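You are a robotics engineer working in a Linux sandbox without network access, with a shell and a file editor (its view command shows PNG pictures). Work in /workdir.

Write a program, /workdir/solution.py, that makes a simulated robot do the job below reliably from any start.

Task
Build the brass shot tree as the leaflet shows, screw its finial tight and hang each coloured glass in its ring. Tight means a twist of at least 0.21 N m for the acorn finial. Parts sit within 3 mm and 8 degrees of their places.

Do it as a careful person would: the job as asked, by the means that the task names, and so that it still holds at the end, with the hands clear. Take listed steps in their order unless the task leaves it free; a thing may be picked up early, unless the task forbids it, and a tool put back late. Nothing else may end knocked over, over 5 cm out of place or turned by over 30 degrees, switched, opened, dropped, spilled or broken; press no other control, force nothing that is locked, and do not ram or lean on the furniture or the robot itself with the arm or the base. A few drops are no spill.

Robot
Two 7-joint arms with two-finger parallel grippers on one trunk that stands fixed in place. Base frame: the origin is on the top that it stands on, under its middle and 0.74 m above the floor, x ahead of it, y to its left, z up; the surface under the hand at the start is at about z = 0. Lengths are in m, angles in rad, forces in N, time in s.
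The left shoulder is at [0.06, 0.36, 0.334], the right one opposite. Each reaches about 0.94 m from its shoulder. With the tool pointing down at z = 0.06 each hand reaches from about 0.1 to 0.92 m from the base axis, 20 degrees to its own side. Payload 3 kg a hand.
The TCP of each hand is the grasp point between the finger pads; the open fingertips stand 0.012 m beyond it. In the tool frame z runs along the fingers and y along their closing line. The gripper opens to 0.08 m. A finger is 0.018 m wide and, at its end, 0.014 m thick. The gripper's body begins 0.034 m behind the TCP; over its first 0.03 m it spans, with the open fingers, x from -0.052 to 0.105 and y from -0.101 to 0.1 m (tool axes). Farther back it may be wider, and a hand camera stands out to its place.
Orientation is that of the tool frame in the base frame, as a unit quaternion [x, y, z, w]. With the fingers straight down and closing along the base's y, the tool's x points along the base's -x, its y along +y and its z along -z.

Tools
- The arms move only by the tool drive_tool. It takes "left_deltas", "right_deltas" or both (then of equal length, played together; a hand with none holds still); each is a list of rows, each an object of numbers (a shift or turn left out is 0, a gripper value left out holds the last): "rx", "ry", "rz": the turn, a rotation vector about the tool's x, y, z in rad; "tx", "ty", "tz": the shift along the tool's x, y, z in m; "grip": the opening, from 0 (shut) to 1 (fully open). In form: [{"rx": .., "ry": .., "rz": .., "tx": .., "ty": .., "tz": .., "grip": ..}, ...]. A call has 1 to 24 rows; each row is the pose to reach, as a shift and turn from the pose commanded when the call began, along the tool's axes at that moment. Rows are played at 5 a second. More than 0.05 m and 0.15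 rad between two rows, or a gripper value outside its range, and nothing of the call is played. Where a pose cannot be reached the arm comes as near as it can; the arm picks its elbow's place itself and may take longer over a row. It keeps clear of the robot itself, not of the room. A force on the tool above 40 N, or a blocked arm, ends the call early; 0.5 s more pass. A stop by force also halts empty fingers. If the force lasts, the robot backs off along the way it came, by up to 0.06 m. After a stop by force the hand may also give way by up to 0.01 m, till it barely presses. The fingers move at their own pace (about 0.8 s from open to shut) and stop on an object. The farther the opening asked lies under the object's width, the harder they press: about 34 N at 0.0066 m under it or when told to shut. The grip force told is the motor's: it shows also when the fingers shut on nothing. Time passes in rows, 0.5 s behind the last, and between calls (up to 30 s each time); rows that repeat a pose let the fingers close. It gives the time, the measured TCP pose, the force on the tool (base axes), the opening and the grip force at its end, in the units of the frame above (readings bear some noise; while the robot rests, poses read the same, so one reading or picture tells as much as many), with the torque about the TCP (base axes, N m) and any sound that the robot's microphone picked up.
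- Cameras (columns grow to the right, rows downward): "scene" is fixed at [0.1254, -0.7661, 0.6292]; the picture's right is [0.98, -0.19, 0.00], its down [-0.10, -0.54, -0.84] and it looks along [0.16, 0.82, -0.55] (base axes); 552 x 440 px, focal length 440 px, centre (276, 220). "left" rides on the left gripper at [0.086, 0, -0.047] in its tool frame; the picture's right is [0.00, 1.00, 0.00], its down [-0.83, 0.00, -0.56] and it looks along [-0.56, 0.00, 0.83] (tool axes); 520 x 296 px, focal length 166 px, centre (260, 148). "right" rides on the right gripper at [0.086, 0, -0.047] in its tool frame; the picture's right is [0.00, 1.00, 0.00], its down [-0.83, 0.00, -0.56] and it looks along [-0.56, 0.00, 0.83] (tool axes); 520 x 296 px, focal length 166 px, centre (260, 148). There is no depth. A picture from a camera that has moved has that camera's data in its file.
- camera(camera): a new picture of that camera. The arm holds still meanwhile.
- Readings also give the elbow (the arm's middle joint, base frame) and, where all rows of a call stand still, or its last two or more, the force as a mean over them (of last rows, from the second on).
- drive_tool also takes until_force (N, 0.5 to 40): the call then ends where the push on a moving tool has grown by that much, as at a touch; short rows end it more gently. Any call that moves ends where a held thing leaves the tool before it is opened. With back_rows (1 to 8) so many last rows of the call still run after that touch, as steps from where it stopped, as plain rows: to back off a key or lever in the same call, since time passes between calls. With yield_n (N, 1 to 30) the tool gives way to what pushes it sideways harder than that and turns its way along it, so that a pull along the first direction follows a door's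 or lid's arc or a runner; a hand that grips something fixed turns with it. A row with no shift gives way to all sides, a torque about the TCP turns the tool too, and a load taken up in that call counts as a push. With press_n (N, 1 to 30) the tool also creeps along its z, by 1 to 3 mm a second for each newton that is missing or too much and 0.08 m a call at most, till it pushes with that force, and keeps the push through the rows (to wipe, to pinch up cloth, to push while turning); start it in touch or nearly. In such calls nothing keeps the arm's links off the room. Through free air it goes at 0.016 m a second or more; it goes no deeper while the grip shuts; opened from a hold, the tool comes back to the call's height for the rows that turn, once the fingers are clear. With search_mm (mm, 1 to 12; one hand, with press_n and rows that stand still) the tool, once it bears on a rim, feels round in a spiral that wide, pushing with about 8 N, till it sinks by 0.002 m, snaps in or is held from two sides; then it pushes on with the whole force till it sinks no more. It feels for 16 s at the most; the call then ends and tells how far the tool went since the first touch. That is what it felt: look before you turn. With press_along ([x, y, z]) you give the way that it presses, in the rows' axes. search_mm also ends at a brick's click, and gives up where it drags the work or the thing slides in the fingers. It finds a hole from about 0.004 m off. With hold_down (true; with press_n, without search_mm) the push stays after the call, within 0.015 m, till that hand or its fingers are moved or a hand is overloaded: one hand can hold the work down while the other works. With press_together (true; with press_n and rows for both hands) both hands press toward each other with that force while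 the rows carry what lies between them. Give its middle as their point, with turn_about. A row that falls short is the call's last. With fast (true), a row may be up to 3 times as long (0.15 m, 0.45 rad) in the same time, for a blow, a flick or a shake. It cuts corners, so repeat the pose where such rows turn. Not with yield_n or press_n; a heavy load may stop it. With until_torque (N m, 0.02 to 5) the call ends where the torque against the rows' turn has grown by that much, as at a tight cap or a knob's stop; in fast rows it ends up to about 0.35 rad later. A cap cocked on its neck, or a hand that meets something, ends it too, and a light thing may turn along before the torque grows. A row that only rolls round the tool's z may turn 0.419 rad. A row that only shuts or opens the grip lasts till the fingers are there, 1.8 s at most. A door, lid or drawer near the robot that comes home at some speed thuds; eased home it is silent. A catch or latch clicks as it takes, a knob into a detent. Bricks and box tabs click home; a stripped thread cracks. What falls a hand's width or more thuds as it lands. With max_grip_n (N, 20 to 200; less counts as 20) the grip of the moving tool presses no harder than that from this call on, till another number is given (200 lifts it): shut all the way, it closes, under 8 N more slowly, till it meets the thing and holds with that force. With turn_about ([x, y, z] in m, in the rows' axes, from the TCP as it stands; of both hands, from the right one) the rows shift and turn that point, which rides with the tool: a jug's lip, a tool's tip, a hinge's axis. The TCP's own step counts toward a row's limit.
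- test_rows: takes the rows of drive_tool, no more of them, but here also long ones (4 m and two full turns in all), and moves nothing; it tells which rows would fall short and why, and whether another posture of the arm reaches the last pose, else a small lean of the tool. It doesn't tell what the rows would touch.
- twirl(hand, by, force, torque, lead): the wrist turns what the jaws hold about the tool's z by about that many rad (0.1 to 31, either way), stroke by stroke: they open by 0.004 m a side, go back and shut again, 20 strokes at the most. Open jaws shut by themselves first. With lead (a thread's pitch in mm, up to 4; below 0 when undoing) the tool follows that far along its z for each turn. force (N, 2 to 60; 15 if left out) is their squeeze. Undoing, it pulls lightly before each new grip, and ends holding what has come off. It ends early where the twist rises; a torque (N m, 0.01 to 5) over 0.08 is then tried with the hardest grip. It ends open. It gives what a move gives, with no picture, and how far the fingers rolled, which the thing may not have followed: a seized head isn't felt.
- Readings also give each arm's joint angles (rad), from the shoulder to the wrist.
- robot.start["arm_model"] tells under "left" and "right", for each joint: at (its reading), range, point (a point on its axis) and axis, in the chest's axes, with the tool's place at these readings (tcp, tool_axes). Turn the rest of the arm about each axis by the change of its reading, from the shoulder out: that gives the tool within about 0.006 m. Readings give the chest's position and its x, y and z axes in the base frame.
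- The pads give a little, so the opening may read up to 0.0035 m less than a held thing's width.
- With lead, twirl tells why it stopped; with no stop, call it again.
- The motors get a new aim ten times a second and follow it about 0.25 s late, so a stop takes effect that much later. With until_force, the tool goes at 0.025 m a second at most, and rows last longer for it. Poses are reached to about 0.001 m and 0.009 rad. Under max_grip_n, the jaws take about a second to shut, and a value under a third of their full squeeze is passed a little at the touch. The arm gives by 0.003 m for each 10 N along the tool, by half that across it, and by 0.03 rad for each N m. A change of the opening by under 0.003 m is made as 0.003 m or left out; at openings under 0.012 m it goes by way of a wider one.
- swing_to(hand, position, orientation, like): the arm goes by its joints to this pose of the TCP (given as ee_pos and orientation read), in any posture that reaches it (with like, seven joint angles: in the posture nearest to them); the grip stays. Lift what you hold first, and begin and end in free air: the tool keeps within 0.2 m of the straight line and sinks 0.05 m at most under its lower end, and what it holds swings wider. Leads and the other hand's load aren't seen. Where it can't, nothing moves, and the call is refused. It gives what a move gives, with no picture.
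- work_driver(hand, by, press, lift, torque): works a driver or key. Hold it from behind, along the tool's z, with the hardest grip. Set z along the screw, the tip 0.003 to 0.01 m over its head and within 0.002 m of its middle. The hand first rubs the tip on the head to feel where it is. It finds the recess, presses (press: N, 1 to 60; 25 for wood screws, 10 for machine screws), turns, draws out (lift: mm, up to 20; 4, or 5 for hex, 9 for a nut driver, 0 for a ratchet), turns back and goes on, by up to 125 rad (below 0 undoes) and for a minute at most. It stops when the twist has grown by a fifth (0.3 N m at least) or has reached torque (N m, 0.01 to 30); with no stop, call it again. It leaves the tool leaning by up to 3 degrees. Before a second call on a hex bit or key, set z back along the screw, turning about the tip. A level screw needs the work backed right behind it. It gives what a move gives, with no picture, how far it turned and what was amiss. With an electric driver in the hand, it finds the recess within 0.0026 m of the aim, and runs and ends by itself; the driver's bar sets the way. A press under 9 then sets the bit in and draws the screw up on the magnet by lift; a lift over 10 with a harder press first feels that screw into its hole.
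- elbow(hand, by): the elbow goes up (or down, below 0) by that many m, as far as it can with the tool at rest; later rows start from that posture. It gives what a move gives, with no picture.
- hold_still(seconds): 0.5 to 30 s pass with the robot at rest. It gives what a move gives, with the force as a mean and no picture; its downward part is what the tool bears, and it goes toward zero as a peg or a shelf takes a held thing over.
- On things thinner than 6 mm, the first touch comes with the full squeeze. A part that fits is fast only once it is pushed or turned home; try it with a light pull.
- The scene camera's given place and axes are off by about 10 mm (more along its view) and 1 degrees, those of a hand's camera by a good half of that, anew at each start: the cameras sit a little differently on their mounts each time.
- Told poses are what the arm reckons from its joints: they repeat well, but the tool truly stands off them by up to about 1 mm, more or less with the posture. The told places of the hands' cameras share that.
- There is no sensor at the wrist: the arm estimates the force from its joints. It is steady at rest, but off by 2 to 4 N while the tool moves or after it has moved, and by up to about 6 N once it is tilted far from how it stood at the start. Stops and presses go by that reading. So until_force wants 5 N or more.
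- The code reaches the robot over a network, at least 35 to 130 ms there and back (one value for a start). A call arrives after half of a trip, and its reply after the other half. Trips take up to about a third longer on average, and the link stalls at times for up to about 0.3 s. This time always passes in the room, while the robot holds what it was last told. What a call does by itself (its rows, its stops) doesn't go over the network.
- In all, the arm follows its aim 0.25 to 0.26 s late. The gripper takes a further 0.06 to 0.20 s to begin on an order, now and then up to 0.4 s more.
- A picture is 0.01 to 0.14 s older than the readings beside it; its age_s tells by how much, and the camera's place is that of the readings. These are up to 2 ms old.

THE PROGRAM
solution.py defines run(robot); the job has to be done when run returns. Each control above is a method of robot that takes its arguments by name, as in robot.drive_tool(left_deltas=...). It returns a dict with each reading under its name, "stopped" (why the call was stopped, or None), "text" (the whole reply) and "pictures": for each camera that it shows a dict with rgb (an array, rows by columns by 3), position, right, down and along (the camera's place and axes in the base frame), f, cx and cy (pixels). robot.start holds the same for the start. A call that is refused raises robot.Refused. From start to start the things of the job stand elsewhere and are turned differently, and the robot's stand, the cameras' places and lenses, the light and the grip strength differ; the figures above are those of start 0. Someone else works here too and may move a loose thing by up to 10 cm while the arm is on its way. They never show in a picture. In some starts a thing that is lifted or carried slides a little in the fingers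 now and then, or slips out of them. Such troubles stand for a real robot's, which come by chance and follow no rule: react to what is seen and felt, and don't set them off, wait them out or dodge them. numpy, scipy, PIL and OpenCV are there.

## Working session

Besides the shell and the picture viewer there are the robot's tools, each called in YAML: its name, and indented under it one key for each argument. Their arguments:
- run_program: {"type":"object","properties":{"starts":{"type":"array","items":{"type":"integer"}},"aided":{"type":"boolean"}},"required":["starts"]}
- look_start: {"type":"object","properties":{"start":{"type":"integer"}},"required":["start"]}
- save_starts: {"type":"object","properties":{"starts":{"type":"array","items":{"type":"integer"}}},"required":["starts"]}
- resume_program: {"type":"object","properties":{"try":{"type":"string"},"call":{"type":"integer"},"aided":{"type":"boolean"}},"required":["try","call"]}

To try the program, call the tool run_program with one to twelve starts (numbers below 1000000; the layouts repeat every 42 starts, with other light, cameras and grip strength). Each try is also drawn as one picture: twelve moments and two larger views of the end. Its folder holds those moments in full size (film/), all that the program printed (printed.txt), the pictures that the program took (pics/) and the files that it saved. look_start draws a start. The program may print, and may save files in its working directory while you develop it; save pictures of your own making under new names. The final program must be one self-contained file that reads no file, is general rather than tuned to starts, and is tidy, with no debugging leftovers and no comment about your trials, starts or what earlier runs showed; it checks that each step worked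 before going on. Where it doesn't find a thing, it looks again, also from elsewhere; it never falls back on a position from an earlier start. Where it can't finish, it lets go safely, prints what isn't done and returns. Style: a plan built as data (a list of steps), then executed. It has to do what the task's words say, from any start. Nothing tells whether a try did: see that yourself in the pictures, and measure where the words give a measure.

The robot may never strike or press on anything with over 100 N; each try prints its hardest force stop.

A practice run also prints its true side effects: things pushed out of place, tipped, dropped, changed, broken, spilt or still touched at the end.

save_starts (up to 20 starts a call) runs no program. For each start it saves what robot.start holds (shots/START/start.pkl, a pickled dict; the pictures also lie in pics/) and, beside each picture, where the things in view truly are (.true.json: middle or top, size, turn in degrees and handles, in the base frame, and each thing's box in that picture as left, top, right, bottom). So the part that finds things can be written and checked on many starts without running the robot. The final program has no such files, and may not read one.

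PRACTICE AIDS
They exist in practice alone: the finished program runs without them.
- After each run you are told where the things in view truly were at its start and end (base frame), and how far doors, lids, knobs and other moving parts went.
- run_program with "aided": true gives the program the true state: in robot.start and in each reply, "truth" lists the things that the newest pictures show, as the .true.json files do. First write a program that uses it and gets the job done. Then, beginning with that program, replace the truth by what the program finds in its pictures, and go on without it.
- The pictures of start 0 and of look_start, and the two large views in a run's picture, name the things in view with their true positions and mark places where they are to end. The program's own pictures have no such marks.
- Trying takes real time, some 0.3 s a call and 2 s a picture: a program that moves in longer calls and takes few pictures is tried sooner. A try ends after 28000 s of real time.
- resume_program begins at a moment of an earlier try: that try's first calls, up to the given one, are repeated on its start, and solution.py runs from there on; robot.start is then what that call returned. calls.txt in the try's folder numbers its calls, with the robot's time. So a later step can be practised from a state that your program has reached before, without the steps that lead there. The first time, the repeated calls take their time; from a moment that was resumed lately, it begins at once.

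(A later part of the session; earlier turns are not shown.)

View /workdir/runs/044_start7/film.png

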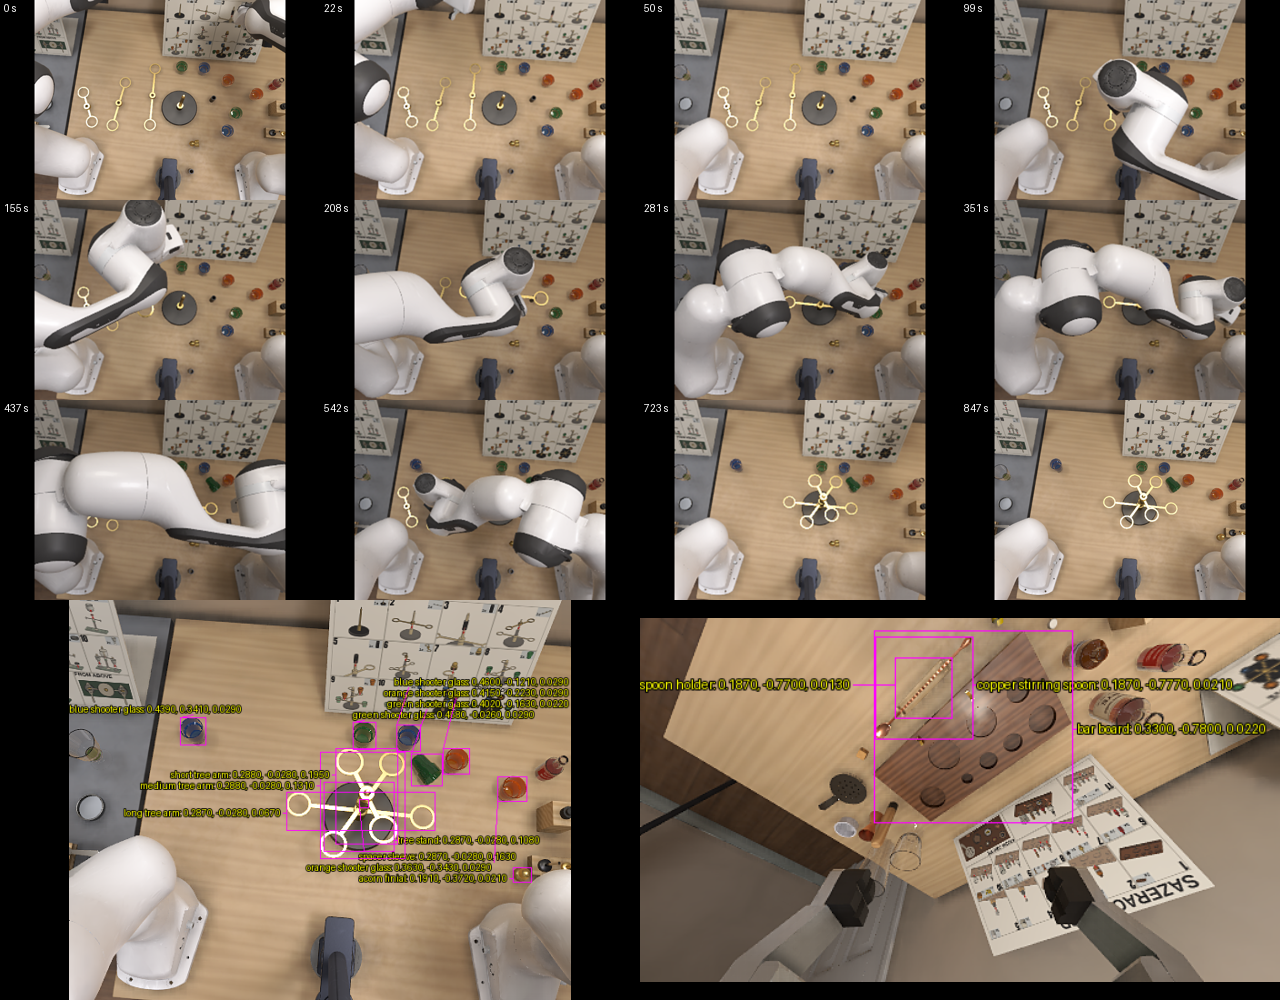

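```bash
cd /workdir/dev; wc -l src/*.py; cat mk.sh; cat src/j_job.py
```

```text
   101 src/a_head.py
    87 src/b_chain.py
   129 src/c_things.py
   200 src/d_plan.py
   176 src/e_hand.py
   106 src/f1_edges.py
   105 src/f2_view.py
    84 src/f3_fit.py
   190 src/f4_find.py
   102 src/g_grasp.py
   139 src/h_bench.py
   223 src/i_eyes.py
   424 src/j_job.py
  2066 total
#!/bin/bash
cd /workdir/dev; cat src/*.py "$@" > ../solution.py; python -m py_compile ../solution.py && wc -l ../solution.py


# -------------------------------------------------------------------- the job

@dataclass(frozen=True)
class Step:
    action: str                    # the method of Job that does it
    kind: str = ''                 # the part
    on: str = 'stand'              # what carries it, and the part's place in the frame of that
    x: float = 0.
    z: float = 0.
    degrees: float = 0.

    def __str__(self):
        return f'{self.action} the {self.kind or "parts"}'

    def place(self, things):
        base = next(thing for thing in things if thing.kind == self.on)
        point = base.pose.carry(np.array([self.x, 0., self.z]))
        return standing(point, base.yaw + rad(self.degrees), point[2])


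PLAN = [
    Step('find'),
    Step('lay_out'),
    Step('thread', 'long arm', z=0.058),
    Step('true_up', 'long arm'),
    Step('thread', 'sleeve', z=0.076),
    Step('thread', 'medium arm', z=0.122, degrees=60),
    Step('true_up', 'medium arm'),
    Step('thread', 'sleeve', z=0.140),
    Step('thread', 'short arm', z=0.186, degrees=120),
    Step('true_up', 'short arm'),
    Step('set_on', 'finial', on='short arm', z=0.0255),
    Step('tighten', 'finial', z=0.204),
    *(Step('hang', colour, on=arm, x=side * REACH[arm], z=PLATE - GLASS_STEP)
      for colour, arm in zip(COLOURS, REACH) for side in (1, -1)),
    Step('inspect'),
]
MOUNTS = [step for step in PLAN if step.action in ('thread', 'set_on', 'hang')]
TRIES = 8
MEETING = np.array([0.42, 0., 0.41])            # where one hand passes a thing to the other
TWISTS = rad([0, 4, -4, 8, -8, 13, -13])        # tried in turn where a hub doesn't take the hexagon
PROBES = np.array([(0, 0), (1, 0), (-1, 0), (0, 1), (0, -1), (1.7, 0), (-1.7, 0)])    # where a part misses its mouth
SLACK = {'hub': 0.0015, 'sleeve': 0.002, 'finial': 0.0015, 'glass': 0.003}            # the unit of these
TORQUES = (0.3, 0.3, 0.3, 0.28, 0.26, 0.25)     # N m for the finial, call by call: the fingers may slip at the first
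PROOF, PITCH = 0.24, 1.25                       # N m that it has to bear at the end; mm a turn


class Job:
    def __init__(self, robot):
        self.bench = Bench(robot)
        self.eyes = Eyes(self.bench)
        self.parts = {}            # the thing that each step has used
        self.attempt = 0

    def carry_out(self, step):
        for self.attempt in range(TRIES):
            self.bench.give = GIVE * (self.attempt > 1)
            try:
                self.recover()
                return getattr(self, step.action)(step)
            except Trouble as trouble:
                print(f'{step}: {trouble}')
        raise Trouble(f'could not {step}')

    def recover(self):
        for hand in self.bench.hands:
            hand.rise()
        for hand in self.bench.hands:
            if hand.thing and hand.caught:
                self.put_aside(hand)
        for thing in self.bench.things:
            if thing.lost:
                self.eyes.search(thing)

    def let_go(self):
        """Puts down what is held and takes the hands clear."""
        for hand in self.bench.hands:
            for move in [self.put_aside] * 2 + [self.bench.park] * 2:
                try:
                    if hand.thing or move == self.bench.park:
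                        move(hand)
                except Trouble as trouble:
                    print(f'letting go: {trouble}')

    # making room

    def find(self, step):
        self.eyes.survey(stray=float(self.attempt > 0))

    def stages(self, stand):
        """Yields each step still to be done, with the tree as it will then be."""
        tree = [stand] + [thing for thing in self.bench.besides(self.bench.stand) if thing.placed]
        for step in MOUNTS:
            if step not in self.parts or not self.parts[step].placed:
                yield step, tree
                tree = tree + [Thing(step.kind, step.place(tree))]

    def spares(self):
        """The loose things, in the order in which they are used: the nearest to the post first."""
        loose = [thing for thing in self.bench.things if thing.loose and all(hand.thing is not thing for hand in self.bench.hands)]
        return sorted(loose, key=lambda thing: apart(thing.middle, self.bench.stand.pose.p))

    def in_the_way(self, stand):
        """The loose things that the growing tree would touch or shut in."""
        spares, found = self.spares(), []
        for count, (step, tree) in enumerate(self.stages(stand)):
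            thing = next(thing for thing in spares if thing.kind == step.kind)
            spares.remove(thing)
            coming = [part for part in tree if not part.placed]
            if count and coming and apart(thing.middle, stand.pose.p) < 0.25 + REACH.get(thing.kind, 0.15 * thing.lying):
                distance = cKDTree(np.concatenate([part.balls() for part in coming])[:, :3]).query(thing.balls()[:, :3])[0]
                way = self.bench.best(grasps(thing, rough=True), tree)
                if distance.min() < 0.016 or not way or way.cost > 22:
                    found.append(thing)
        return found

    def lay_out(self, step):
        """Chooses along which corners of the post's hexagon the long arm is to lie."""
        bench = self.bench

        def effort(stand):
            total = 30 * len(self.in_the_way(stand))
            for mount, tree in self.stages(stand):
                thing = Thing(mount.kind, mount.place(tree))
                if bench.space([]).load_room(thing.pose.p[None], thing.pose.R[None], thing.skin)[0] < 0.008:
                    total += 1000
                if thing.shape in ('hub', 'glass'):
                    usual = sorted({way.note: way for way in grasps(thing) if not way.out}.values(), key=lambda way: way.cost)
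                    ways = ((grasp, bench.way_on(mount, thing, tree, hand, grip_on(thing, grasp.goal)))
                            for grasp in usual[:12] for hand in bench.hands)
                    total += min((grasp.cost + way.cost for grasp, way in islice((pair for pair in ways if pair[1]), 2)), default=500)
            return total

        bench.stand.pose = min((replace(bench.stand, pose=pose) for pose in spun(bench.stand.pose, rad([0, 60, 120]))), key=effort).pose

    def set_aside(self, thing, depth=0):
        rest = replace(thing)
        hand = self.take(thing, lambda hand, grip: self.bench.way_aside(thing, rest, hand, grip), depth + 1)
        self.put_aside(self.turn_over(hand) if rest.upside_down else hand)

    def turn_over(self, giver):
        """Passes a thing that is held by its underside to the other hand, whose fingers cross the giver's."""
        bench, thing, taker = self.bench, giver.thing, self.bench.other(giver)
        across = unit(taker.chain.shoulder - giver.chain.shoulder)
        level = Pose(MEETING, turn(np.cross(UP, across) * np.pi / 2))
        offers = [way_down(thing, giver.grip, level @ standing(UP, roll), 0., thing.skin) for roll in YAWS]
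        if not bench.enter(lambda: bench.best(offers, bench.besides(thing), [giver])):
            raise Trouble(f'the {thing.kind} cannot be held out')
        self.eyes.check_grip(self.eyes.look(giver))
        holds = [thing.pose @ hold for hold, _, _ in holds_standing(Thing(thing.kind, standing(UP)))]
        ways = [Way(hold, gap=opening(thing, grip_on(thing, hold)), out=(0.09 * across,)) for hold in holds
                if hold.R[:, 2] @ thing.pose.R[:, 2] < -0.99 and abs(hold.R[:, 1] @ giver.pose.R[:, 1]) < 0.15]
        way = bench.best(ways, bench.besides(thing), [taker])
        if not way:
            raise Trouble(f'the {thing.kind} cannot be taken over')
        bench.swing(way)
        taker.jaws(way.gap)
        taker.trail = [taker.pose]
        taker.move(way.goal.shifted(0.03 * across))
        if taker.feel(way.goal) > 0.004 or not taker.close_on(thing, way.gap):
            raise Trouble(f'the {taker.name} hand did not get hold of the {thing.kind}')
        taker.rest = replace(thing, pose=standing(giver.rest.middle, giver.rest.yaw))
        giver.release()
        giver.move(giver.pose.shifted(-0.06 * across), step=0.015)
        taker.rise()
        return taker

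    def put_aside(self, hand):
        thing = hand.thing
        way = self.bench.enter(lambda: self.bench.way_aside(thing, hand.rest, hand, hand.grip))
        if not way:
            raise Trouble(f'there is no room to put the {thing.kind} down')
        view = self.eyes.look(hand)
        if not (hand.caught or askew(hand.grip)):
            self.eyes.check_grip(view)
        self.eyes.check_neighbours(view, way.note.p)
        goal = way.note @ hand.grip.inverse()
        if np.linalg.norm(rotvec(way.goal.R.T @ goal.R)) > rad(8):    # only the planned way is known to be clear
            goal = way.goal
        hand.move(goal.shifted(0.025 * UP))
        hand.feel(goal, step=0.002)
        hand.release()
        thing.pose, thing.lost = way.note, True
        hand.move(goal.shifted(0.07 * UP), step=0.025)
        if not hand.caught and way.cost < 120:
            self.eyes.confirm(thing, [self.eyes.look(hand)])
        self.recover()

    # taking a part

    def take(self, thing, put, depth=0):
        """Picks a thing up so that put() has a way on; first moves it or its neighbours if need be."""
        bench = self.bench
        for _ in range(4):
            way = bench.enter(lambda: bench.choose(thing, put, rough=depth > 0))
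            if way:
                self.grasp(thing, way)
                return way.hand
            blockers = bench.blockers(thing, put, rough=depth > 0)
            if depth == 0 and not 0 < len(blockers) < 3:
                blockers = [thing]
            if depth > 2 or not blockers:
                break
            for other in blockers:
                self.set_aside(other, depth)
        raise Trouble(f'there is no way to take the {thing.kind}')

    def grasp(self, thing, way):
        hand, eyes = way.hand, self.eyes
        hold = thing.pose.inverse() @ way.goal

        def aim(view):
            if not eyes.confirm(thing, [view]):
                thing.lost = True
                raise Trouble(f'the {thing.kind} is not where it was')
            return thing.pose @ hold

        *corners, over, entry = way.corners()
        hand.jaws(way.gap)
        hand.trail = [entry]
        hand.move(over)
        view = eyes.look(hand)
        goal = aim(view)
        eyes.check_neighbours(view, thing.middle)
        if any(other.lost for other in self.bench.things):
            raise Trouble('a neighbour has been moved')
        for corner in corners[::-1]:
            hand.trail.append(hand.pose)
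            if hand.feel(goal.shifted(corner.p - way.goal.p), step=0.005) > 0.004:
                hand.snags.append(hand.pose)
                thing.lost = True
                raise Trouble(f'the hand met something on its way to the {thing.kind}')
        hand.settle(aim(eyes.look(hand)))
        hand.rest = replace(thing)
        if not hand.close_on(thing, way.gap):
            thing.lost = True
            raise Trouble(f'the fingers did not close on the {thing.kind}')
        if not way.out:
            hand.move(hand.pose.shifted(0.02 * UP), step=0.011)
        hand.rise()

    # putting it on the tree

    def fetch(self, step):
        """A hand with a step's part in it."""
        bench = self.bench
        for hand in bench.hands:
            if hand.thing is self.parts.get(step, hand):
                return hand
            if hand.thing:
                self.put_aside(hand)
        for thing in self.in_the_way(bench.stand):
            self.set_aside(thing)
        thing = self.parts[step] = next(thing for thing in self.spares() if thing.kind == step.kind)
        return self.take(thing, lambda hand, grip: bench.way_on(step, thing, bench.besides(thing), hand, grip))

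    def bring(self, step, hand):
        """Swings a held part over its place; plans again where it has slid in the fingers."""
        bench, thing = self.bench, hand.thing
        for _ in range(3):
            planned = hand.grip
            plan = partial(bench.way_on, step, thing, bench.besides(thing), hand, planned)
            way = bench.enter(lambda: plan() or plan(GIVE))
            if not way:
                break
            view = self.eyes.look(hand)
            self.eyes.sight(step, view)
            if not self.eyes.check_grip(view):
                break
            slide = planned.inverse() @ hand.grip
            if np.linalg.norm(slide.p) < 0.004 and np.linalg.norm(rotvec(slide.R)) < rad(5):
                return way
        self.put_aside(hand)
        raise Trouble(f'the {thing.kind} sat badly in the fingers')

    def line_up(self, step, hand, pose, twist, probe):
        """Brings a held part in line with its place as that is seen, a little above its mouth."""
        offset = hand.pose.R[:, 1] * probe[1] + np.cross(hand.pose.R[:, 1], UP) * probe[0]
        for _ in range(4):
            hand.move(pose @ hand.grip.inverse())
            view = self.eyes.look(hand)
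            place = self.eyes.sight(step, view)
            self.eyes.check_grip(view)
            yaw = bearing(pose.R[:, 0])
            if step.kind in REACH:
                yaw += wrap(bearing(place.R[:, 0]) + twist - yaw, np.pi)
            pose = standing(place.p + offset, yaw, pose.p[2])
            error = pose.inverse() @ hand.thing.pose
            if apart(error.p, UP) < 0.003 and np.linalg.norm(rotvec(error.R)) < rad(4):
                break
        hand.settle(pose @ hand.grip.inverse())
        return pose

    def insert(self, step, hand, end, mouth, enough):
        """Lowers a held part toward a pose till it is deep enough; where it catches, it tries a little off."""
        thing, pose, twists, probes = hand.thing, end.at_height(mouth + 0.012), list(TWISTS), list(PROBES)
        shallow, highest = thing.kind == 'finial', 0.
        if shallow:                # it sinks so little that a touch well off the middle has to tell the stud's height
            probes.insert(0, np.array([0, 4]))
        while twists and probes:
            pose = self.line_up(step, hand, pose, twists[0], probes[0] * SLACK[thing.shape])
            hand.feel(pose.at_height(mouth + 0.003) @ hand.grip.inverse())
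            hand.feel(pose.at_height(end.p[2]) @ hand.grip.inverse(), step=0.0025)
            if thing.pose.p[2] < max(enough, end.p[2] + 0.0015) and (not shallow or hand.pose.p[2] < highest - 0.003):
                return
            highest = max(highest, hand.pose.p[2])
            (twists if step.kind in REACH and thing.pose.p[2] < HEX_TOP + 0.002 else probes).pop(0)
            hand.move(hand.pose.shifted((pose.p[2] - thing.pose.p[2]) * UP), step=0.01)
        raise Trouble(f'the {thing.kind} does not go on')

    def mount(self, step, mouth, enough, push=0.):
        """Puts a step's part in its place, unless it is there."""
        if step in self.parts and self.parts[step].placed:
            return
        hand = self.fetch(step)
        thing, way = hand.thing, self.bring(step, hand)
        try:
            self.insert(step, hand, way.note.shifted(-push * UP), mouth, enough)
            hand.release()
        finally:
            if not hand.thing:
                place = step.place(self.bench.things)
                thing.pose = place if step.kind in REACH else Pose(place.p)
                thing.placed = thing.lost = True
        hand.move(hand.pose.shifted(0.045 * UP), step=0.015)
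        if not self.eyes.confirm(thing, [self.eyes.look(hand)], ON_TREE):
            raise Trouble(f'the {thing.kind} is not seen in its place')

    def thread(self, step):
        self.mount(step, STUD_TOP, HEX_TOP - 0.006)

    def true_up(self, step):
        """Turns an arm that sits askew on the hexagon into line, by one of its rings."""
        bench, mount = self.bench, next(mount for mount in MOUNTS if mount.kind == step.kind)
        self.thread(mount)
        arm, nominal = self.parts[mount], bearing(mount.place(bench.things).R[:, 0])
        if abs(wrap(nominal - arm.yaw, np.pi)) < rad(4 + self.attempt):
            return
        ways = [Way(arm.pose @ Pose(np.array([side * REACH[arm.kind], 0., 0.006]), tool_axes(yaw, tilt)), 8 * tilt ** 2)
                for side, yaw, tilt in product((1, -1), (0., np.pi), TILTS)]
        way = bench.enter(lambda: bench.best(ways, bench.besides(arm)))
        if not way:
            raise Trouble(f'no hand reaches a ring of the {arm.kind}')
        hand, hold = way.hand, arm.pose.inverse() @ way.goal
        hand.jaws(way.gap)
        hand.move(way.goal.shifted(0.06 * UP))
        arm.lost = not self.eyes.confirm(arm, [self.eyes.look(hand)])
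        if arm.lost or hand.feel(arm.pose @ hold) > 0.004:
            raise Trouble(f'the ring of the {arm.kind} is not where it was')
        hand.jaws(2 * RING_OUT + 0.002)
        arm.pose = spun(arm.pose, [wrap(nominal - arm.yaw, np.pi)])[0]
        hand.feel(arm.pose @ hold, step=0.003)
        hand.jaws(0.07)
        hand.move(hand.pose.shifted(0.06 * UP), step=0.02)
        arm.lost = not self.eyes.confirm(arm, [self.eyes.look(hand)])
        if arm.lost or abs(wrap(nominal - arm.yaw, np.pi)) > rad(4):
            raise Trouble(f'the {arm.kind} still sits askew')

    def set_on(self, step):
        self.mount(step, STUD_TOP - 0.002, STUD_TOP - 0.001, push=0.004)

    def hang(self, step):
        height = step.place(self.bench.things).p[2]
        self.mount(step, height + GLASS_STEP, height + 0.01)

    def tighten(self, step):
        bench = self.bench
        cap = next(mount for mount in MOUNTS if mount.kind == step.kind)
        self.set_on(cap)
        finial = self.parts[cap]
        top = at_height(bench.stand.pose.p, finial.pose.p[2] + 0.015)
        way = bench.enter(lambda: bench.best([Way(Pose(top, tool_axes(yaw)), gap=0.046) for yaw in YAWS], []))
        if not way:
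            raise Trouble('no hand reaches the finial')
        hand = way.hand
        hand.jaws(way.gap)
        hand.move(way.goal.shifted(0.03 * UP))
        if not self.eyes.confirm(finial, [self.eyes.look(hand)], ON_TREE):
            finial.lost = True
            raise Trouble('the finial is not on the post')
        goal = Pose(at_height(finial.pose.p, max(top[2], step.z + 0.015)), way.goal.R)
        hand.feel(goal)
        hand.settle(goal)
        try:
            for torque in TORQUES:
                if hand.twirl(31., 15., torque, lead=PITCH):
                    break
                if hand.pose.p[2] < step.z + 0.0135:
                    hand.move(hand.pose.at_height(step.z + 0.016))
            tight = hand.twirl(3., 30., PROOF)
        finally:
            hand.jaws(way.gap)
        hand.move(hand.pose.shifted(0.025 * UP))
        finial.pose = step.place(bench.things)
        if not self.eyes.confirm(finial, [self.eyes.look(hand)], ON_TREE) or finial.pose.p[2] > step.z + 0.003:
            raise Trouble('the finial is not down')
        if not tight:
            raise Trouble('the finial is not tight')

    def inspect(self, step):
        """Looks the tree over; a glass that isn't in its ring is hung again."""
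        for mount in MOUNTS:
            getattr(self, mount.action)(mount)
        views = self.eyes.look_round(self.bench.stand.pose.p, 4)
        for thing in self.parts.values():
            thing.lost = thing.shape == 'glass' and not self.eyes.confirm(thing, views, ON_TREE)
        if any(thing.lost for thing in self.parts.values()):
            raise Trouble('a glass is not seen in its ring')


def run(robot):
    job, steps = Job(robot), list(PLAN)
    try:
        while steps:
            job.carry_out(steps[0])
            steps.pop(0)
    except Trouble as trouble:
        print(f'Stopped: {trouble}. Not done: {", ".join(map(str, steps))}.')
    finally:
        job.let_go()
    if not steps:
        print('The tree is built, its finial is tight and the six glasses hang in their rings.')
```

```bash
cd /workdir/dev; cat src/h_bench.py src/g_grasp.py
```

```text
# ------------------------------------------------------------------ the bench

class Bench:
    """The hands, what is known of the things about them, and the ways that follow from it."""

    def __init__(self, robot):
        readings = dict(robot.start)
        self.hands = [Hand(robot, name, readings) for name in HANDS]
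        self.trunk = trunk_balls([hand.chain.shoulder for hand in self.hands])
        self.things, self.stand = [], None
        self.leaflets, self.clutter, self.wall = np.zeros((0, 4)), np.zeros((0, 4)), 0.8
        self.spots = np.zeros((0, 3))          # open table
        self.give = 0.                         # how much nearer to things than usual the hands may come
        self.berths = {}
        for hand, side in zip(self.hands, (1, -1)):
            pose = Pose(hand.chain.shoulder + [0.2, 0.38 * side, 0.06], tool_axes(side * rad(40)))
            self.berths[hand] = reachable_ways([Way(pose)], hand, Space(self.trunk, self.wall))[0]
        feet = [segment(at_height(hand.chain.shoulder, 0.), at_height(hand.chain.shoulder, 0.14), 0.02) for hand in self.hands]
        for hand, berth in self.berths.items():
            parked = hand.chain.bulk(berth.posture) + [0., 0., 0., 0.006]
            self.other(hand).bounds = np.concatenate([self.other(hand).bounds, padded(np.concatenate(feet), 0.097), parked])

    def other(self, hand):
        return self.hands[hand is self.hands[0]]

    def besides(self, *things):
        """The other things whose places are known."""
        return [thing for thing in self.things if not thing.lost and thing not in things]

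    def space(self, things, give=0.):
        balls = np.concatenate([self.trunk, self.leaflets, self.clutter, *(thing.balls() for thing in things)])
        return Space(balls - [0., 0., 0., max(give, self.give)], self.wall)

    def swing(self, way):
        hand = way.hand
        hand.rise()
        space = self.space(self.besides(hand.thing))
        space.balls = np.concatenate([space.balls, hand.bounds[:1], self.other(hand).balls()])
        hand.travel(way.corners()[-1], way.posture, space)

    def park(self, hand):
        if np.linalg.norm(hand.pose.p - self.berths[hand].corners()[-1].p) > 0.02:
            self.swing(self.berths[hand])

    def enter(self, plan):
        """Brings a hand, with the other one aside, to the entry of the way that plan() gives; tells that way.

        Where the robot can't follow a way, it plans again."""
        for way in islice(iter(plan, None), 10):
            with suppress(FellShort):
                self.park(self.other(way.hand))
                self.swing(way)
                if way.goal.p[2] < SAFE_Z - 0.02:
                    way.hand.rehearse(way)
                return way
            way.hand.refused.append(way)
        return None

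    def best(self, ways, things, hands=None):
        return next(best_ways(ways, self.hands if hands is None else hands, self.space(things)), None)

    def workable(self, thing, things, put, rough=False):
        """Yields ways to take a thing, among others, for whose grip put() has a way on; with the cost of both."""
        onward = {}
        for way in best_ways(grasps(thing, rough), self.hands, self.space(things)):
            key = (way.hand, way.note)
            if key not in onward:
                onward[key] = put(way.hand, grip_on(thing, way.goal))
            if onward[key]:
                yield way, way.cost + onward[key].cost
            if len(onward) > (8 if any(way and way.cost < 30 for way in onward.values()) else 40):
                return

    def choose(self, thing, put, rough):
        best, least = None, np.inf
        for way, cost in self.workable(thing, self.besides(thing), put, rough):
            if cost < least:
                best, least = way, cost
            if way.cost + 2 > least:
                break
        return best

    def blockers(self, thing, put, rough):
        """The fewest loose things that have to go before a thing can be taken."""
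        spaces = {other: Space(other.balls(), np.inf) for other in self.besides(thing) if other.loose}
        ways = islice(self.workable(thing, self.besides(thing, *spaces), put, rough), 60)
        return min(([other for other, space in spaces.items() if not (clear_ways([way], space) and load_fits(way, space))]
                    for way, _ in ways), key=len, default=[])

    def way_on(self, step, thing, things, hand, grip, give=0.):
        """The best way to bring a held thing to its place on the tree; its note is the thing's pose at the end."""
        place, skin, space = step.place(things), thing.skin, self.space(things, give)
        if step.action == 'hang':
            lifts, skin = [0.005], skin[skin[:, 2] > GLASS_STEP]
        else:
            post = next(other for other in things if other.kind == 'stand')
            space.balls = space.balls[apart(space.balls, place.p) > 0.012]
            skin = skin[np.hypot(skin[:, 0], skin[:, 1]) > 0.02]
            lifts, tool = np.arange(0.001, max(HEX_TOP - 0.008 - place.p[2], 0.0025), 0.001), place @ grip.inverse()
            room = Space(post.balls(), np.inf).hand_room(tool.p + np.outer(lifts, UP), np.tile(tool.R, (len(lifts), 1, 1)), None)
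            lifts = lifts[np.minimum.accumulate(room[::-1])[::-1] >= TIGHT][:41:20]
        poses = spun(place, (0., np.pi) if thing.kind in REACH else YAWS)
        ways = [way_down(thing, grip, pose.shifted(lift * UP), 5. * k, skin)
                for (k, lift), pose in product(enumerate(lifts), poses)]
        return next(best_ways(with_drift(ways), [hand], space), None)

    def way_aside(self, thing, rest, hand, grip):
        """The best way to put a held thing down on open table: upright if it can be, else as it lay or hangs."""
        others = self.besides(thing)
        space, spots = self.space(others), self.spots
        low = space.balls[space.balls[:, 2] < 0.15]
        room = np.min([cKDTree(low[low[:, 3] == size, :2]).query(spots[:, :2])[0] - size
                       for size in np.unique(low[:, 3])], 0)
        from_post = apart(spots, self.stand.pose.p)
        cost = (200 * (0.1 - room).clip(0) + 300 * (0.25 - from_post).clip(0) + 15 * from_post
                + 40 * abs(spots[:, 0] - 0.38) + 99 * (apart(spots, rest.middle) < 0.03))
        for other in others:
            if other.lying:
                cost += 200 * (0.14 - apart(spots, other.middle)).clip(0)
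        dangling = Pose(np.zeros(3), tool_axes(0.)) @ grip
        attitudes = [(dangling.shifted(UP * max(0.012, -dangling.carry(thing.skin)[:, 2].min())), 120.)]
        if rest.upright or (rest.lying and thing.shape != 'finial' and not askew(grip)):
            attitudes.append((Pose(np.zeros(3)), 0.))
        if rest.lying:
            attitudes.append((Pose(resting(thing, UP, REST_TILTS[thing.shape][1]).p * UP, rest.pose.R), 40.))
        if rest.upside_down:
            attitudes.append((resting(thing, UP, np.pi), 0.))
        # on its side, it is best taken again with its top toward the middle of the table
        options = [(pose, cost[k] + extra + 6 * pose.R[1, 2] * np.sign(spots[k, 1]))
                   for k in np.argsort(cost)[:90:3] for attitude, extra in attitudes
                   for pose in spun(attitude.shifted(spots[k] * [1, 1, 0]), YAWS[::2])]
        p, R = np.array([pose.p for pose, _ in options]), np.array([pose.R for pose, _ in options])
        on_table = cKDTree(spots[:, :2]).query((thing.skin @ R.transpose(0, 2, 1) + p[:, None])[..., :2])[0].max(1) < 0.045
        options = [option for option, fits in zip(options, on_table & (space.load_room(p, R, thing.skin) > 0.012)) if fits]
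        ways = [way_down(thing, grip, pose, cost, thing.skin) for pose, cost in options + [(rest.pose, 90.)]]
        ways = [way for way in ways if way.goal.p[2] > tip_depth(np.arccos(way.goal.R[2, 2].clip(-1, 1))) - 0.002]
        return next(best_ways(ways, [hand], space), None)


# ---------------------------------------------------------- grasps and places

TILTS = rad([0, -12, 12, -24, 24, -36, 36, -48, -62])
YAWS = rad(np.arange(0, 360, 15))


def tip_depth(tilt):
    """How far the fingertips reach under the TCP."""
    return 0.012 * abs(np.cos(tilt)) + 0.009 * abs(np.sin(tilt))


def span(thing, grip):
    """From where to where a thing's round body reaches along the closing line."""
    radius, z = thing.profile.T
    centre, side = grip.p[1] + z * grip.R[1, 2], radius * np.hypot(*grip.R[1, :2])
    return np.array([(centre - side).min(), (centre + side).max()])


def opening(thing, grip):
    return min(0.08, 0.002 * np.round((np.ptp(span(thing, grip)) + 0.018) / 0.002))


def askew(grip):
    return abs(grip.R[1, 2]) > 0.2


def grip_on(thing, tool):
    """A thing's pose in the tool frame, once the fingers have brought it midway between them."""
    grip = tool.inverse() @ thing.pose
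    if askew(grip):
        return grip.shifted([0., -span(thing, grip).mean(), 0.])
    axis = grip.R[:, 2]
    square = turn(np.cross(axis, unit(axis * [1, 0, 1])))
    pivot = grip.p - axis * (axis @ grip.p)
    return Pose(pivot * [1, 0, 1] + square @ (grip.p - pivot), square @ grip.R)


def holds_standing(thing):
    """Yields tool poses on a standing thing, each with its cost and a name for the grip that it gives."""
    for tilt, yaw in product(TILTS, YAWS):
        if thing.kind in REACH:
            skew = abs(wrap(yaw, np.pi))
            astride = skew < rad(35)
            if thing.upside_down and not astride:
                continue
            z = tip_depth(tilt) + (0.003 if astride else 0.0065)
            axes, name = tool_axes(thing.yaw + yaw, tilt), (tilt, yaw)
            cost = 16 * tilt ** 2 + 2 * (not astride) + 3 * (skew < rad(20))
        else:
            z = {'sleeve': 0.043, 'glass': 0.049, 'finial': 0.015}[thing.shape]
            axes, name, cost = tool_axes(yaw, tilt), tilt, 8 * tilt ** 2
        yield Pose(thing.middle + (z - thing.height / 2) * UP, axes), cost, name


def holds_lying(thing, rough):
    """The same on a lying thing; rough holds lie askew to its axis and only serve to move it."""
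    axis, ground = thing.pose.R[:, 2], thing.balls()[:, 2].min().clip(0)
    waist = {'sleeve': 0.023, 'glass': 0.046, 'finial': 0.011}[thing.shape]
    for yaw in YAWS if rough else YAWS[::12]:
        skew = abs(wrap(yaw, np.pi))
        point = thing.pose.p + axis * np.interp(skew, rad([25, 60]), [waist, thing.height / 2])
        for tilt in TILTS[:8] if skew > 0.1 else rad(np.arange(-60, 30, 6)):
            z = max(point[2], ground + tip_depth(tilt) + 0.002)
            tool = Pose(at_height(point, z), tool_axes(bearing(axis) + yaw, tilt))
            cost = 2 * tilt ** 2 + 6 * abs(np.sin(2 * skew)) + 2 * skew
            if thing.shape == 'glass' and (skew > 0.1 or tool.R[:, 2] @ axis > -0.24):
                cost += 15         # this hold can't stand it up
            yield tool, cost, (tilt, yaw)


def grasps(thing, rough=False):
    """Ways to take a thing: straight up, or first away to the side on which the hand leans.

    In rough ways the hand may also stand off its middle, so that one finger pushes it toward the other."""
    ways = []
    for goal, cost, name in holds_lying(thing, rough) if thing.lying else holds_standing(thing):
        grip, lean = grip_on(thing, goal), -at_height(goal.R[:, 2], 0.)
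        way = Way(goal, cost, opening(thing, grip), load=grip.carry(thing.skin), note=name)
        alike = [way] + [replace(way, goal=goal.shifted(side * goal.R[:, 1]), cost=cost + 23, gap=min(way.gap + 0.024, 0.08))
                         for side in (0.0125, -0.0125) if rough]
        ways += alike
        if np.linalg.norm(lean) > 0.3:
            ways += [replace(way, cost=way.cost + 8, out=(z * UP, z * UP + 0.08 * unit(lean)))
                     for way, z in product(alike, (0.022, 0.006))]
    return with_drift(ways)


def with_drift(ways):
    """Adds, for ways near the robot, ones that keep off its shoulders as they rise."""
    return ways + [replace(way, cost=way.cost + 2, drift=0.1) for way in ways if way.goal.p[0] < 0.32]


def way_down(thing, grip, pose, cost, skin):
    """The way that puts a held thing in a pose."""
    return Way(pose @ grip.inverse(), cost, opening(thing, grip), load=grip.carry(skin), note=pose)


def spun(pose, angles):
    """A pose turned about the upright through its origin."""
    return [Pose(pose.p, turn(UP * angle) @ pose.R) for angle in angles]
```

```bash
cd /workdir/dev; cat src/a_head.py src/b_chain.py src/c_things.py
```

```text
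"""Builds the brass shot tree, tightens its finial and hangs the six glasses."""
import re
from contextlib import suppress
from dataclasses import dataclass, field, replace
from functools import cached_property, lru_cache, partial
from itertools import compress, islice, product

import cv2
import numpy as np
from scipy import ndimage
from scipy.optimize import least_squares
from scipy.spatial import cKDTree
from scipy.spatial.transform import Rotation

HANDS = ('left', 'right')
UP = np.array([0., 0., 1.])
rad = np.radians


class Trouble(Exception):
    """A step did not go as planned."""


class FellShort(Trouble):
    """An arm could not reach a pose."""


class Refusal(Trouble):
    """The robot would not carry out a call."""


# ------------------------------------------------------------------ geometry

def turn(vector):
    return Rotation.from_rotvec(vector).as_matrix()


def rotvec(matrix):
    return Rotation.from_matrix(matrix).as_rotvec()


def heading(angle):
    return np.stack([np.cos(angle), np.sin(angle), 0. * angle], -1)


def bearing(vector):
    return np.arctan2(vector[..., 1], vector[..., 0])


def unit(vector):
    return vector / np.linalg.norm(vector, axis=-1, keepdims=True)


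def wrap(angle, period=2 * np.pi):
    return (angle + period / 2) % period - period / 2


def at_height(point, z):
    return np.array([point[0], point[1], z])


def apart(a, b):
    """Level distance between points."""
    return np.linalg.norm((np.asarray(a)[..., :2] - np.asarray(b)[..., :2]), axis=-1)


def tool_axes(yaw, tilt=0.):
    """Fingers down, swung by tilt about their closing line; over 0 the camera is underneath."""
    c, s, ct, st = np.cos(yaw), np.sin(yaw), np.cos(tilt), np.sin(tilt)
    return np.array([[-c * ct, -s, c * st], [-s * ct, c, s * st], [-st, 0., -ct]])


@dataclass
class Pose:
    p: np.ndarray
    R: np.ndarray = field(default_factory=lambda: np.eye(3))

    def __matmul__(self, other):
        return Pose(self.p + self.R @ other.p, self.R @ other.R)

    def inverse(self):
        return Pose(-self.R.T @ self.p, self.R.T)

    def carry(self, points):
        return points @ self.R.T + self.p

    def local(self, points):
        return (points - self.p) @ self.R

    def shifted(self, by):
        return Pose(self.p + by, self.R)

    def at_height(self, z):
        return Pose(at_height(self.p, z), self.R)

    def toward(self, other, step, angle):
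        """Poses on the straight way to another one, that one included."""
        swing = rotvec(self.R.T @ other.R)
        n = int(max(np.linalg.norm(other.p - self.p) / step, np.linalg.norm(swing) / angle)) + 1
        return [Pose(self.p + (other.p - self.p) * k / n, self.R @ turn(swing * k / n))
                for k in range(1, n + 1)]


# ---------------------------------------------------------------- kinematics

class Chain:
    """One arm's kinematics and bulk, for many postures at once."""

    REST = np.array([0., -0.2, 0., 2.2, 0., 1.2, -0.7])
    WEIGHT = np.array([0.2, 0.3, 0.6, 0.3, 0.4, 0.3, 0.08])
    SHOULDER_BALLS = 8

    def __init__(self, model, chest):
        self.at = np.array(model['at'])
        self.low, self.high = np.array(model['range']).T
        self.point = np.array(model['point']) + chest
        self.axis = unit(np.array(model['axis']))
        self.tool = Pose(np.array(model['tcp']) + chest, turn(rotvec(np.array(model['tool_axes']).T)))
        self.cross = np.array([np.cross(np.eye(3), a) for a in self.axis])
        self.shoulder, _, upper, elbow, wrist, _, flange = self.point
        along = self.axis[4] * np.sign(self.axis[4] @ (wrist - elbow))
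        z = self.tool.R[:, 2]
        head = flange - 0.107 * z
        side = unit(np.cross(z, head - wrist)) * np.sign(self.shoulder[1])    # the arms mirror each other
        housing = [(-0.075, 0.), (-0.04, 0.), (0., 0.), (0.04, 0.), (0.075, 0.), (-0.035, -0.07), (0.035, -0.07)]
        bulk = [*((0, self.shoulder + out * self.axis[1] + up * UP, 0.058) for out, up in housing),
                (1, (self.shoulder + upper) / 2, 0.065), (2, upper, 0.065),
                (2, elbow + 0.055 * self.axis[3], 0.062), (3, elbow - 0.055 * self.axis[3], 0.062),
                (3, wrist - 0.31 * along, 0.064), (4, wrist - 0.24 * along, 0.066),
                (4, wrist - 0.18 * along + 0.05 * side, 0.06), (4, wrist - 0.11 * along + 0.085 * side, 0.044),
                (4, wrist - 0.055 * along + 0.085 * side, 0.046), (4, wrist + 0.085 * side, 0.056),
                (4, wrist + 0.035 * side, 0.056), (5, wrist, 0.054), (5, (wrist + head) / 2, 0.054),
                (5, head, 0.052), (5, head - 0.045 * z, 0.05), (5, head + 0.04 * z, 0.048)]
        self.link, self.centre, self.radius = (np.array(column) for column in zip(*bulk))

    def links(self, q):
        R, t, frames = np.eye(3), np.zeros((len(q), 3)), []
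        for angle, K, point in zip((q - self.at).T[:, :, None, None], self.cross, self.point):
            turned = R @ (np.eye(3) + np.sin(angle) * K + (1 - np.cos(angle)) * (K @ K))
            R, t = turned, t + (R - turned) @ point
            frames.append((R, t))
        return tuple(np.stack(column, 1) for column in zip(*frames))

    def forward(self, q):
        """TCP, tool axes and Jacobian."""
        R, t = self.links(q)
        tcp = R[:, 6] @ self.tool.p + t[:, 6]
        axis = np.einsum('njab,jb->nja', R, self.axis)
        point = np.einsum('njab,jb->nja', R, self.point) + t
        jacobian = np.concatenate([np.cross(axis, tcp[:, None] - point), axis], 2)
        return tcp, R[:, 6] @ self.tool.R, jacobian.transpose(0, 2, 1)

    def balls(self, q):
        R, t = self.links(q)
        return np.einsum('njab,jb->nja', R[:, self.link], self.centre) + t[:, self.link]

    def bulk(self, posture):
        return np.column_stack([self.balls(posture[None])[0], self.radius])

    def follow(self, q, p, R, rounds=3, damping=1e-4):
        """Moves the joints as little as possible toward poses; tells which were reached."""
        for k in range(rounds + 1):
            tcp, axes, J = self.forward(q)
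            error = np.concatenate([p - tcp, rotvec(R @ axes.transpose(0, 2, 1))], 1)
            if k < rounds:
                Jt = J.transpose(0, 2, 1)
                step = (Jt @ np.linalg.solve(J @ Jt + damping * np.eye(6), error[..., None]))[..., 0]
                step /= np.maximum(1, np.abs(step).max(1, keepdims=True) / 0.5)
                q = np.clip(q + step, self.low, self.high)
        return q, np.abs(error).max(1) < 2e-3

    def seeds(self, p, R):
        """Eight postures for each pose from which to solve."""
        azimuth = bearing(p - self.shoulder)
        sense = self.axis[0, 2]
        roll = sense * wrap(azimuth - bearing(R[:, :, 1]) + np.pi / 2)
        q = np.tile(self.REST, (len(p), 8, 1))
        q[:, :, 2] = [0, 0, 0.5, -0.5, 1., -1., 0.3, -0.3]
        q[:, :, 4] = [0, 0, 0, 0, 0, 0, 1.3, -1.3]
        q[:, :, 0] = sense * azimuth[:, None] - 0.9 * q[:, :, 2]
        q[:, :, 6] = self.REST[6] + wrap(roll - self.REST[6])[:, None]
        q[:, 1, 6] = 2 * self.REST[6] - q[:, 1, 6]
        return np.clip(q, self.low + 0.1, self.high - 0.1)

    def strain(self, q):
        """How awkward postures are."""
        margin = np.minimum(q - self.low, self.high - q).min(-1)
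        return (q - self.REST) ** 2 @ self.WEIGHT + 40 * np.maximum(0.22 - margin, 0) + 99 * (margin < 0.04)


# -------------------------------------------------------------------- things

REACH = {'long arm': 0.1265, 'medium arm': 0.0975, 'short arm': 0.0685}    # hub to a ring's middle
COLOURS = ('green glass', 'orange glass', 'blue glass')
RING_OUT, RING_IN, BAR_HALF, PLATE = 0.0246, 0.0198, 0.004, 0.004
DISC_RADIUS, DISC_TOP, COLLAR_TOP, HEX_TOP, STUD_FOOT, STUD_TOP = 0.075, 0.014, 0.058, 0.1985, 0.2025, 0.216
HEX_CORNER, STUD_RADIUS = 0.0063, 0.0035
GLASS_STEP = 0.035                                                          # its foot hangs so far under a ring's top
PROFILES = {                                                                # (radius, height) of what is round
    'hub': [(0.0139, 0.), (0.0137, 0.0178)],
    'sleeve': [(0.0098, 0.), (0.0098, 0.046)],
    'glass': [(0.0156, 0.0005), (0.0182, 0.028), (0.022, 0.0325), (0.0237, 0.058)],
    'finial': [(0.0138, 0.), (0.0139, 0.016), (0.008, 0.019), (0.0105, 0.024), (0.011, 0.028),
               (0.0095, 0.034), (0.006, 0.039), (0.001, 0.041)],
    'stand': [(DISC_RADIUS, 0.), (DISC_RADIUS, DISC_TOP), (0.013, DISC_TOP + 1e-4), (0.013, COLLAR_TOP),
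              (0.0055, COLLAR_TOP + 1e-4), (0.0055, HEX_TOP), (STUD_RADIUS, STUD_FOOT), (STUD_RADIUS, STUD_TOP)]}
REST_TILTS = {'hub': rad([0, 180]), 'finial': rad([0, 102]), 'sleeve': rad([0, 90]), 'glass': rad([0, 79, 180])}


def circle(radius, z=0., x=0., step=0.008):
    n = max(6, int(2 * np.pi * radius / step))
    return radius * heading(np.arange(n) * 2 * np.pi / n) + [x, 0., z]


def segment(a, b, step=0.008):
    return np.linspace(a, b, int(np.linalg.norm(np.subtract(b, a)) / step) + 2)


def padded(points, radius):
    """Points as balls: rows of x, y, z and radius."""
    return np.column_stack([points, np.full(len(points), radius)])


@dataclass(eq=False)
class Thing:
    """Its frame lies in the middle of its underside, z along its axis, x along an arm's bar."""
    kind: str
    pose: Pose
    placed: bool = False           # part of the tree
    lost: bool = False             # last seen at its pose, but no longer there

    @property
    def shape(self):
        return 'hub' if self.kind in REACH else 'glass' if self.kind in COLOURS else self.kind

    @property
    def profile(self):
        return np.array(PROFILES[self.shape])

    @property
    def height(self):
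        return self.profile[-1, 1]

    @property
    def middle(self):
        return self.pose.p + self.pose.R[:, 2] * self.height / 2

    @property
    def yaw(self):
        return bearing(self.pose.R[:, 0])

    @property
    def upright(self):
        return bool(self.pose.R[2, 2] > 0.9)

    @property
    def upside_down(self):
        return bool(self.pose.R[2, 2] < -0.9)

    @property
    def lying(self):
        return not self.upright and not self.upside_down

    @property
    def loose(self):
        return not self.placed and not self.lost

    def radius_at(self, z):
        return np.interp(z, self.profile[:, 1], self.profile[:, 0])

    @property
    def skin(self):
        return skin_of(self.kind)

    def balls(self):
        return padded(self.pose.carry(self.skin), 0.001)


@lru_cache(None)
def skin_of(kind):
    """Points all over a thing, in its own frame."""
    thing = Thing(kind, None)
    levels = np.linspace(0, thing.height, int(thing.height / 0.012) + 2)
    points = [circle(thing.radius_at(z), z, step=0.01) for z in levels]
    if kind in REACH:
        reach = REACH[kind]
        points += [circle(RING_OUT, PLATE / 2, side * reach) for side in (1, -1)]
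        points += [segment([RING_OUT - reach, y, PLATE / 2], [reach - RING_OUT, y, PLATE / 2], 0.012)
                   for y in (BAR_HALF, -BAR_HALF)]
    if kind == 'stand':
        points += [circle(r, DISC_TOP, step=0.012) for r in (0.035, 0.055, DISC_RADIUS)]
    return np.concatenate(points)


def standing(point, yaw=0., z=0.):
    return Pose(at_height(point, z), turn(UP * yaw))


def resting(thing, point, tilt):
    """A round thing that touches the table, with its middle over a point and its axis tilted toward x."""
    radius, z = thing.profile.T
    R = turn([0, tilt, 0])
    foot = at_height(point, 0.) - R[:, 2] * thing.height / 2
    return Pose(at_height(foot, (radius * abs(R[2, 0]) - z * R[2, 2]).max()), R)


def trunk_balls(shoulders):
    """The robot's own fixed parts: the pole with its foot and plate, and the arms' feet."""
    parts = [padded(segment([0., 0., 0.1], [-0.19, 0., 0.9], 0.02), 0.022),
             np.array([[0., 0., 0., 0.056], [0., 0., 0.025, 0.047], [0., 0., 0.05, 0.047]])]
    parts += [padded(segment([-0.11, y, 0.083], [0.066, y, 0.083], 0.014), 0.015) for y in (-0.016, 0., 0.016)]
    for shoulder in shoulders:
        parts += [padded(segment(at_height(shoulder, 0.), at_height(shoulder, 0.1), 0.04), 0.085),
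                  padded(segment(at_height(shoulder, 0.15), shoulder, 0.04), 0.07)]
        parts += [padded(np.array([at_height(shoulder, 0.02) + [x, y, 0.] for x in (-0.1, -0.05, 0.)]), 0.065)
                  for y in (-0.04, 0.04)]
    return np.concatenate(parts)
```

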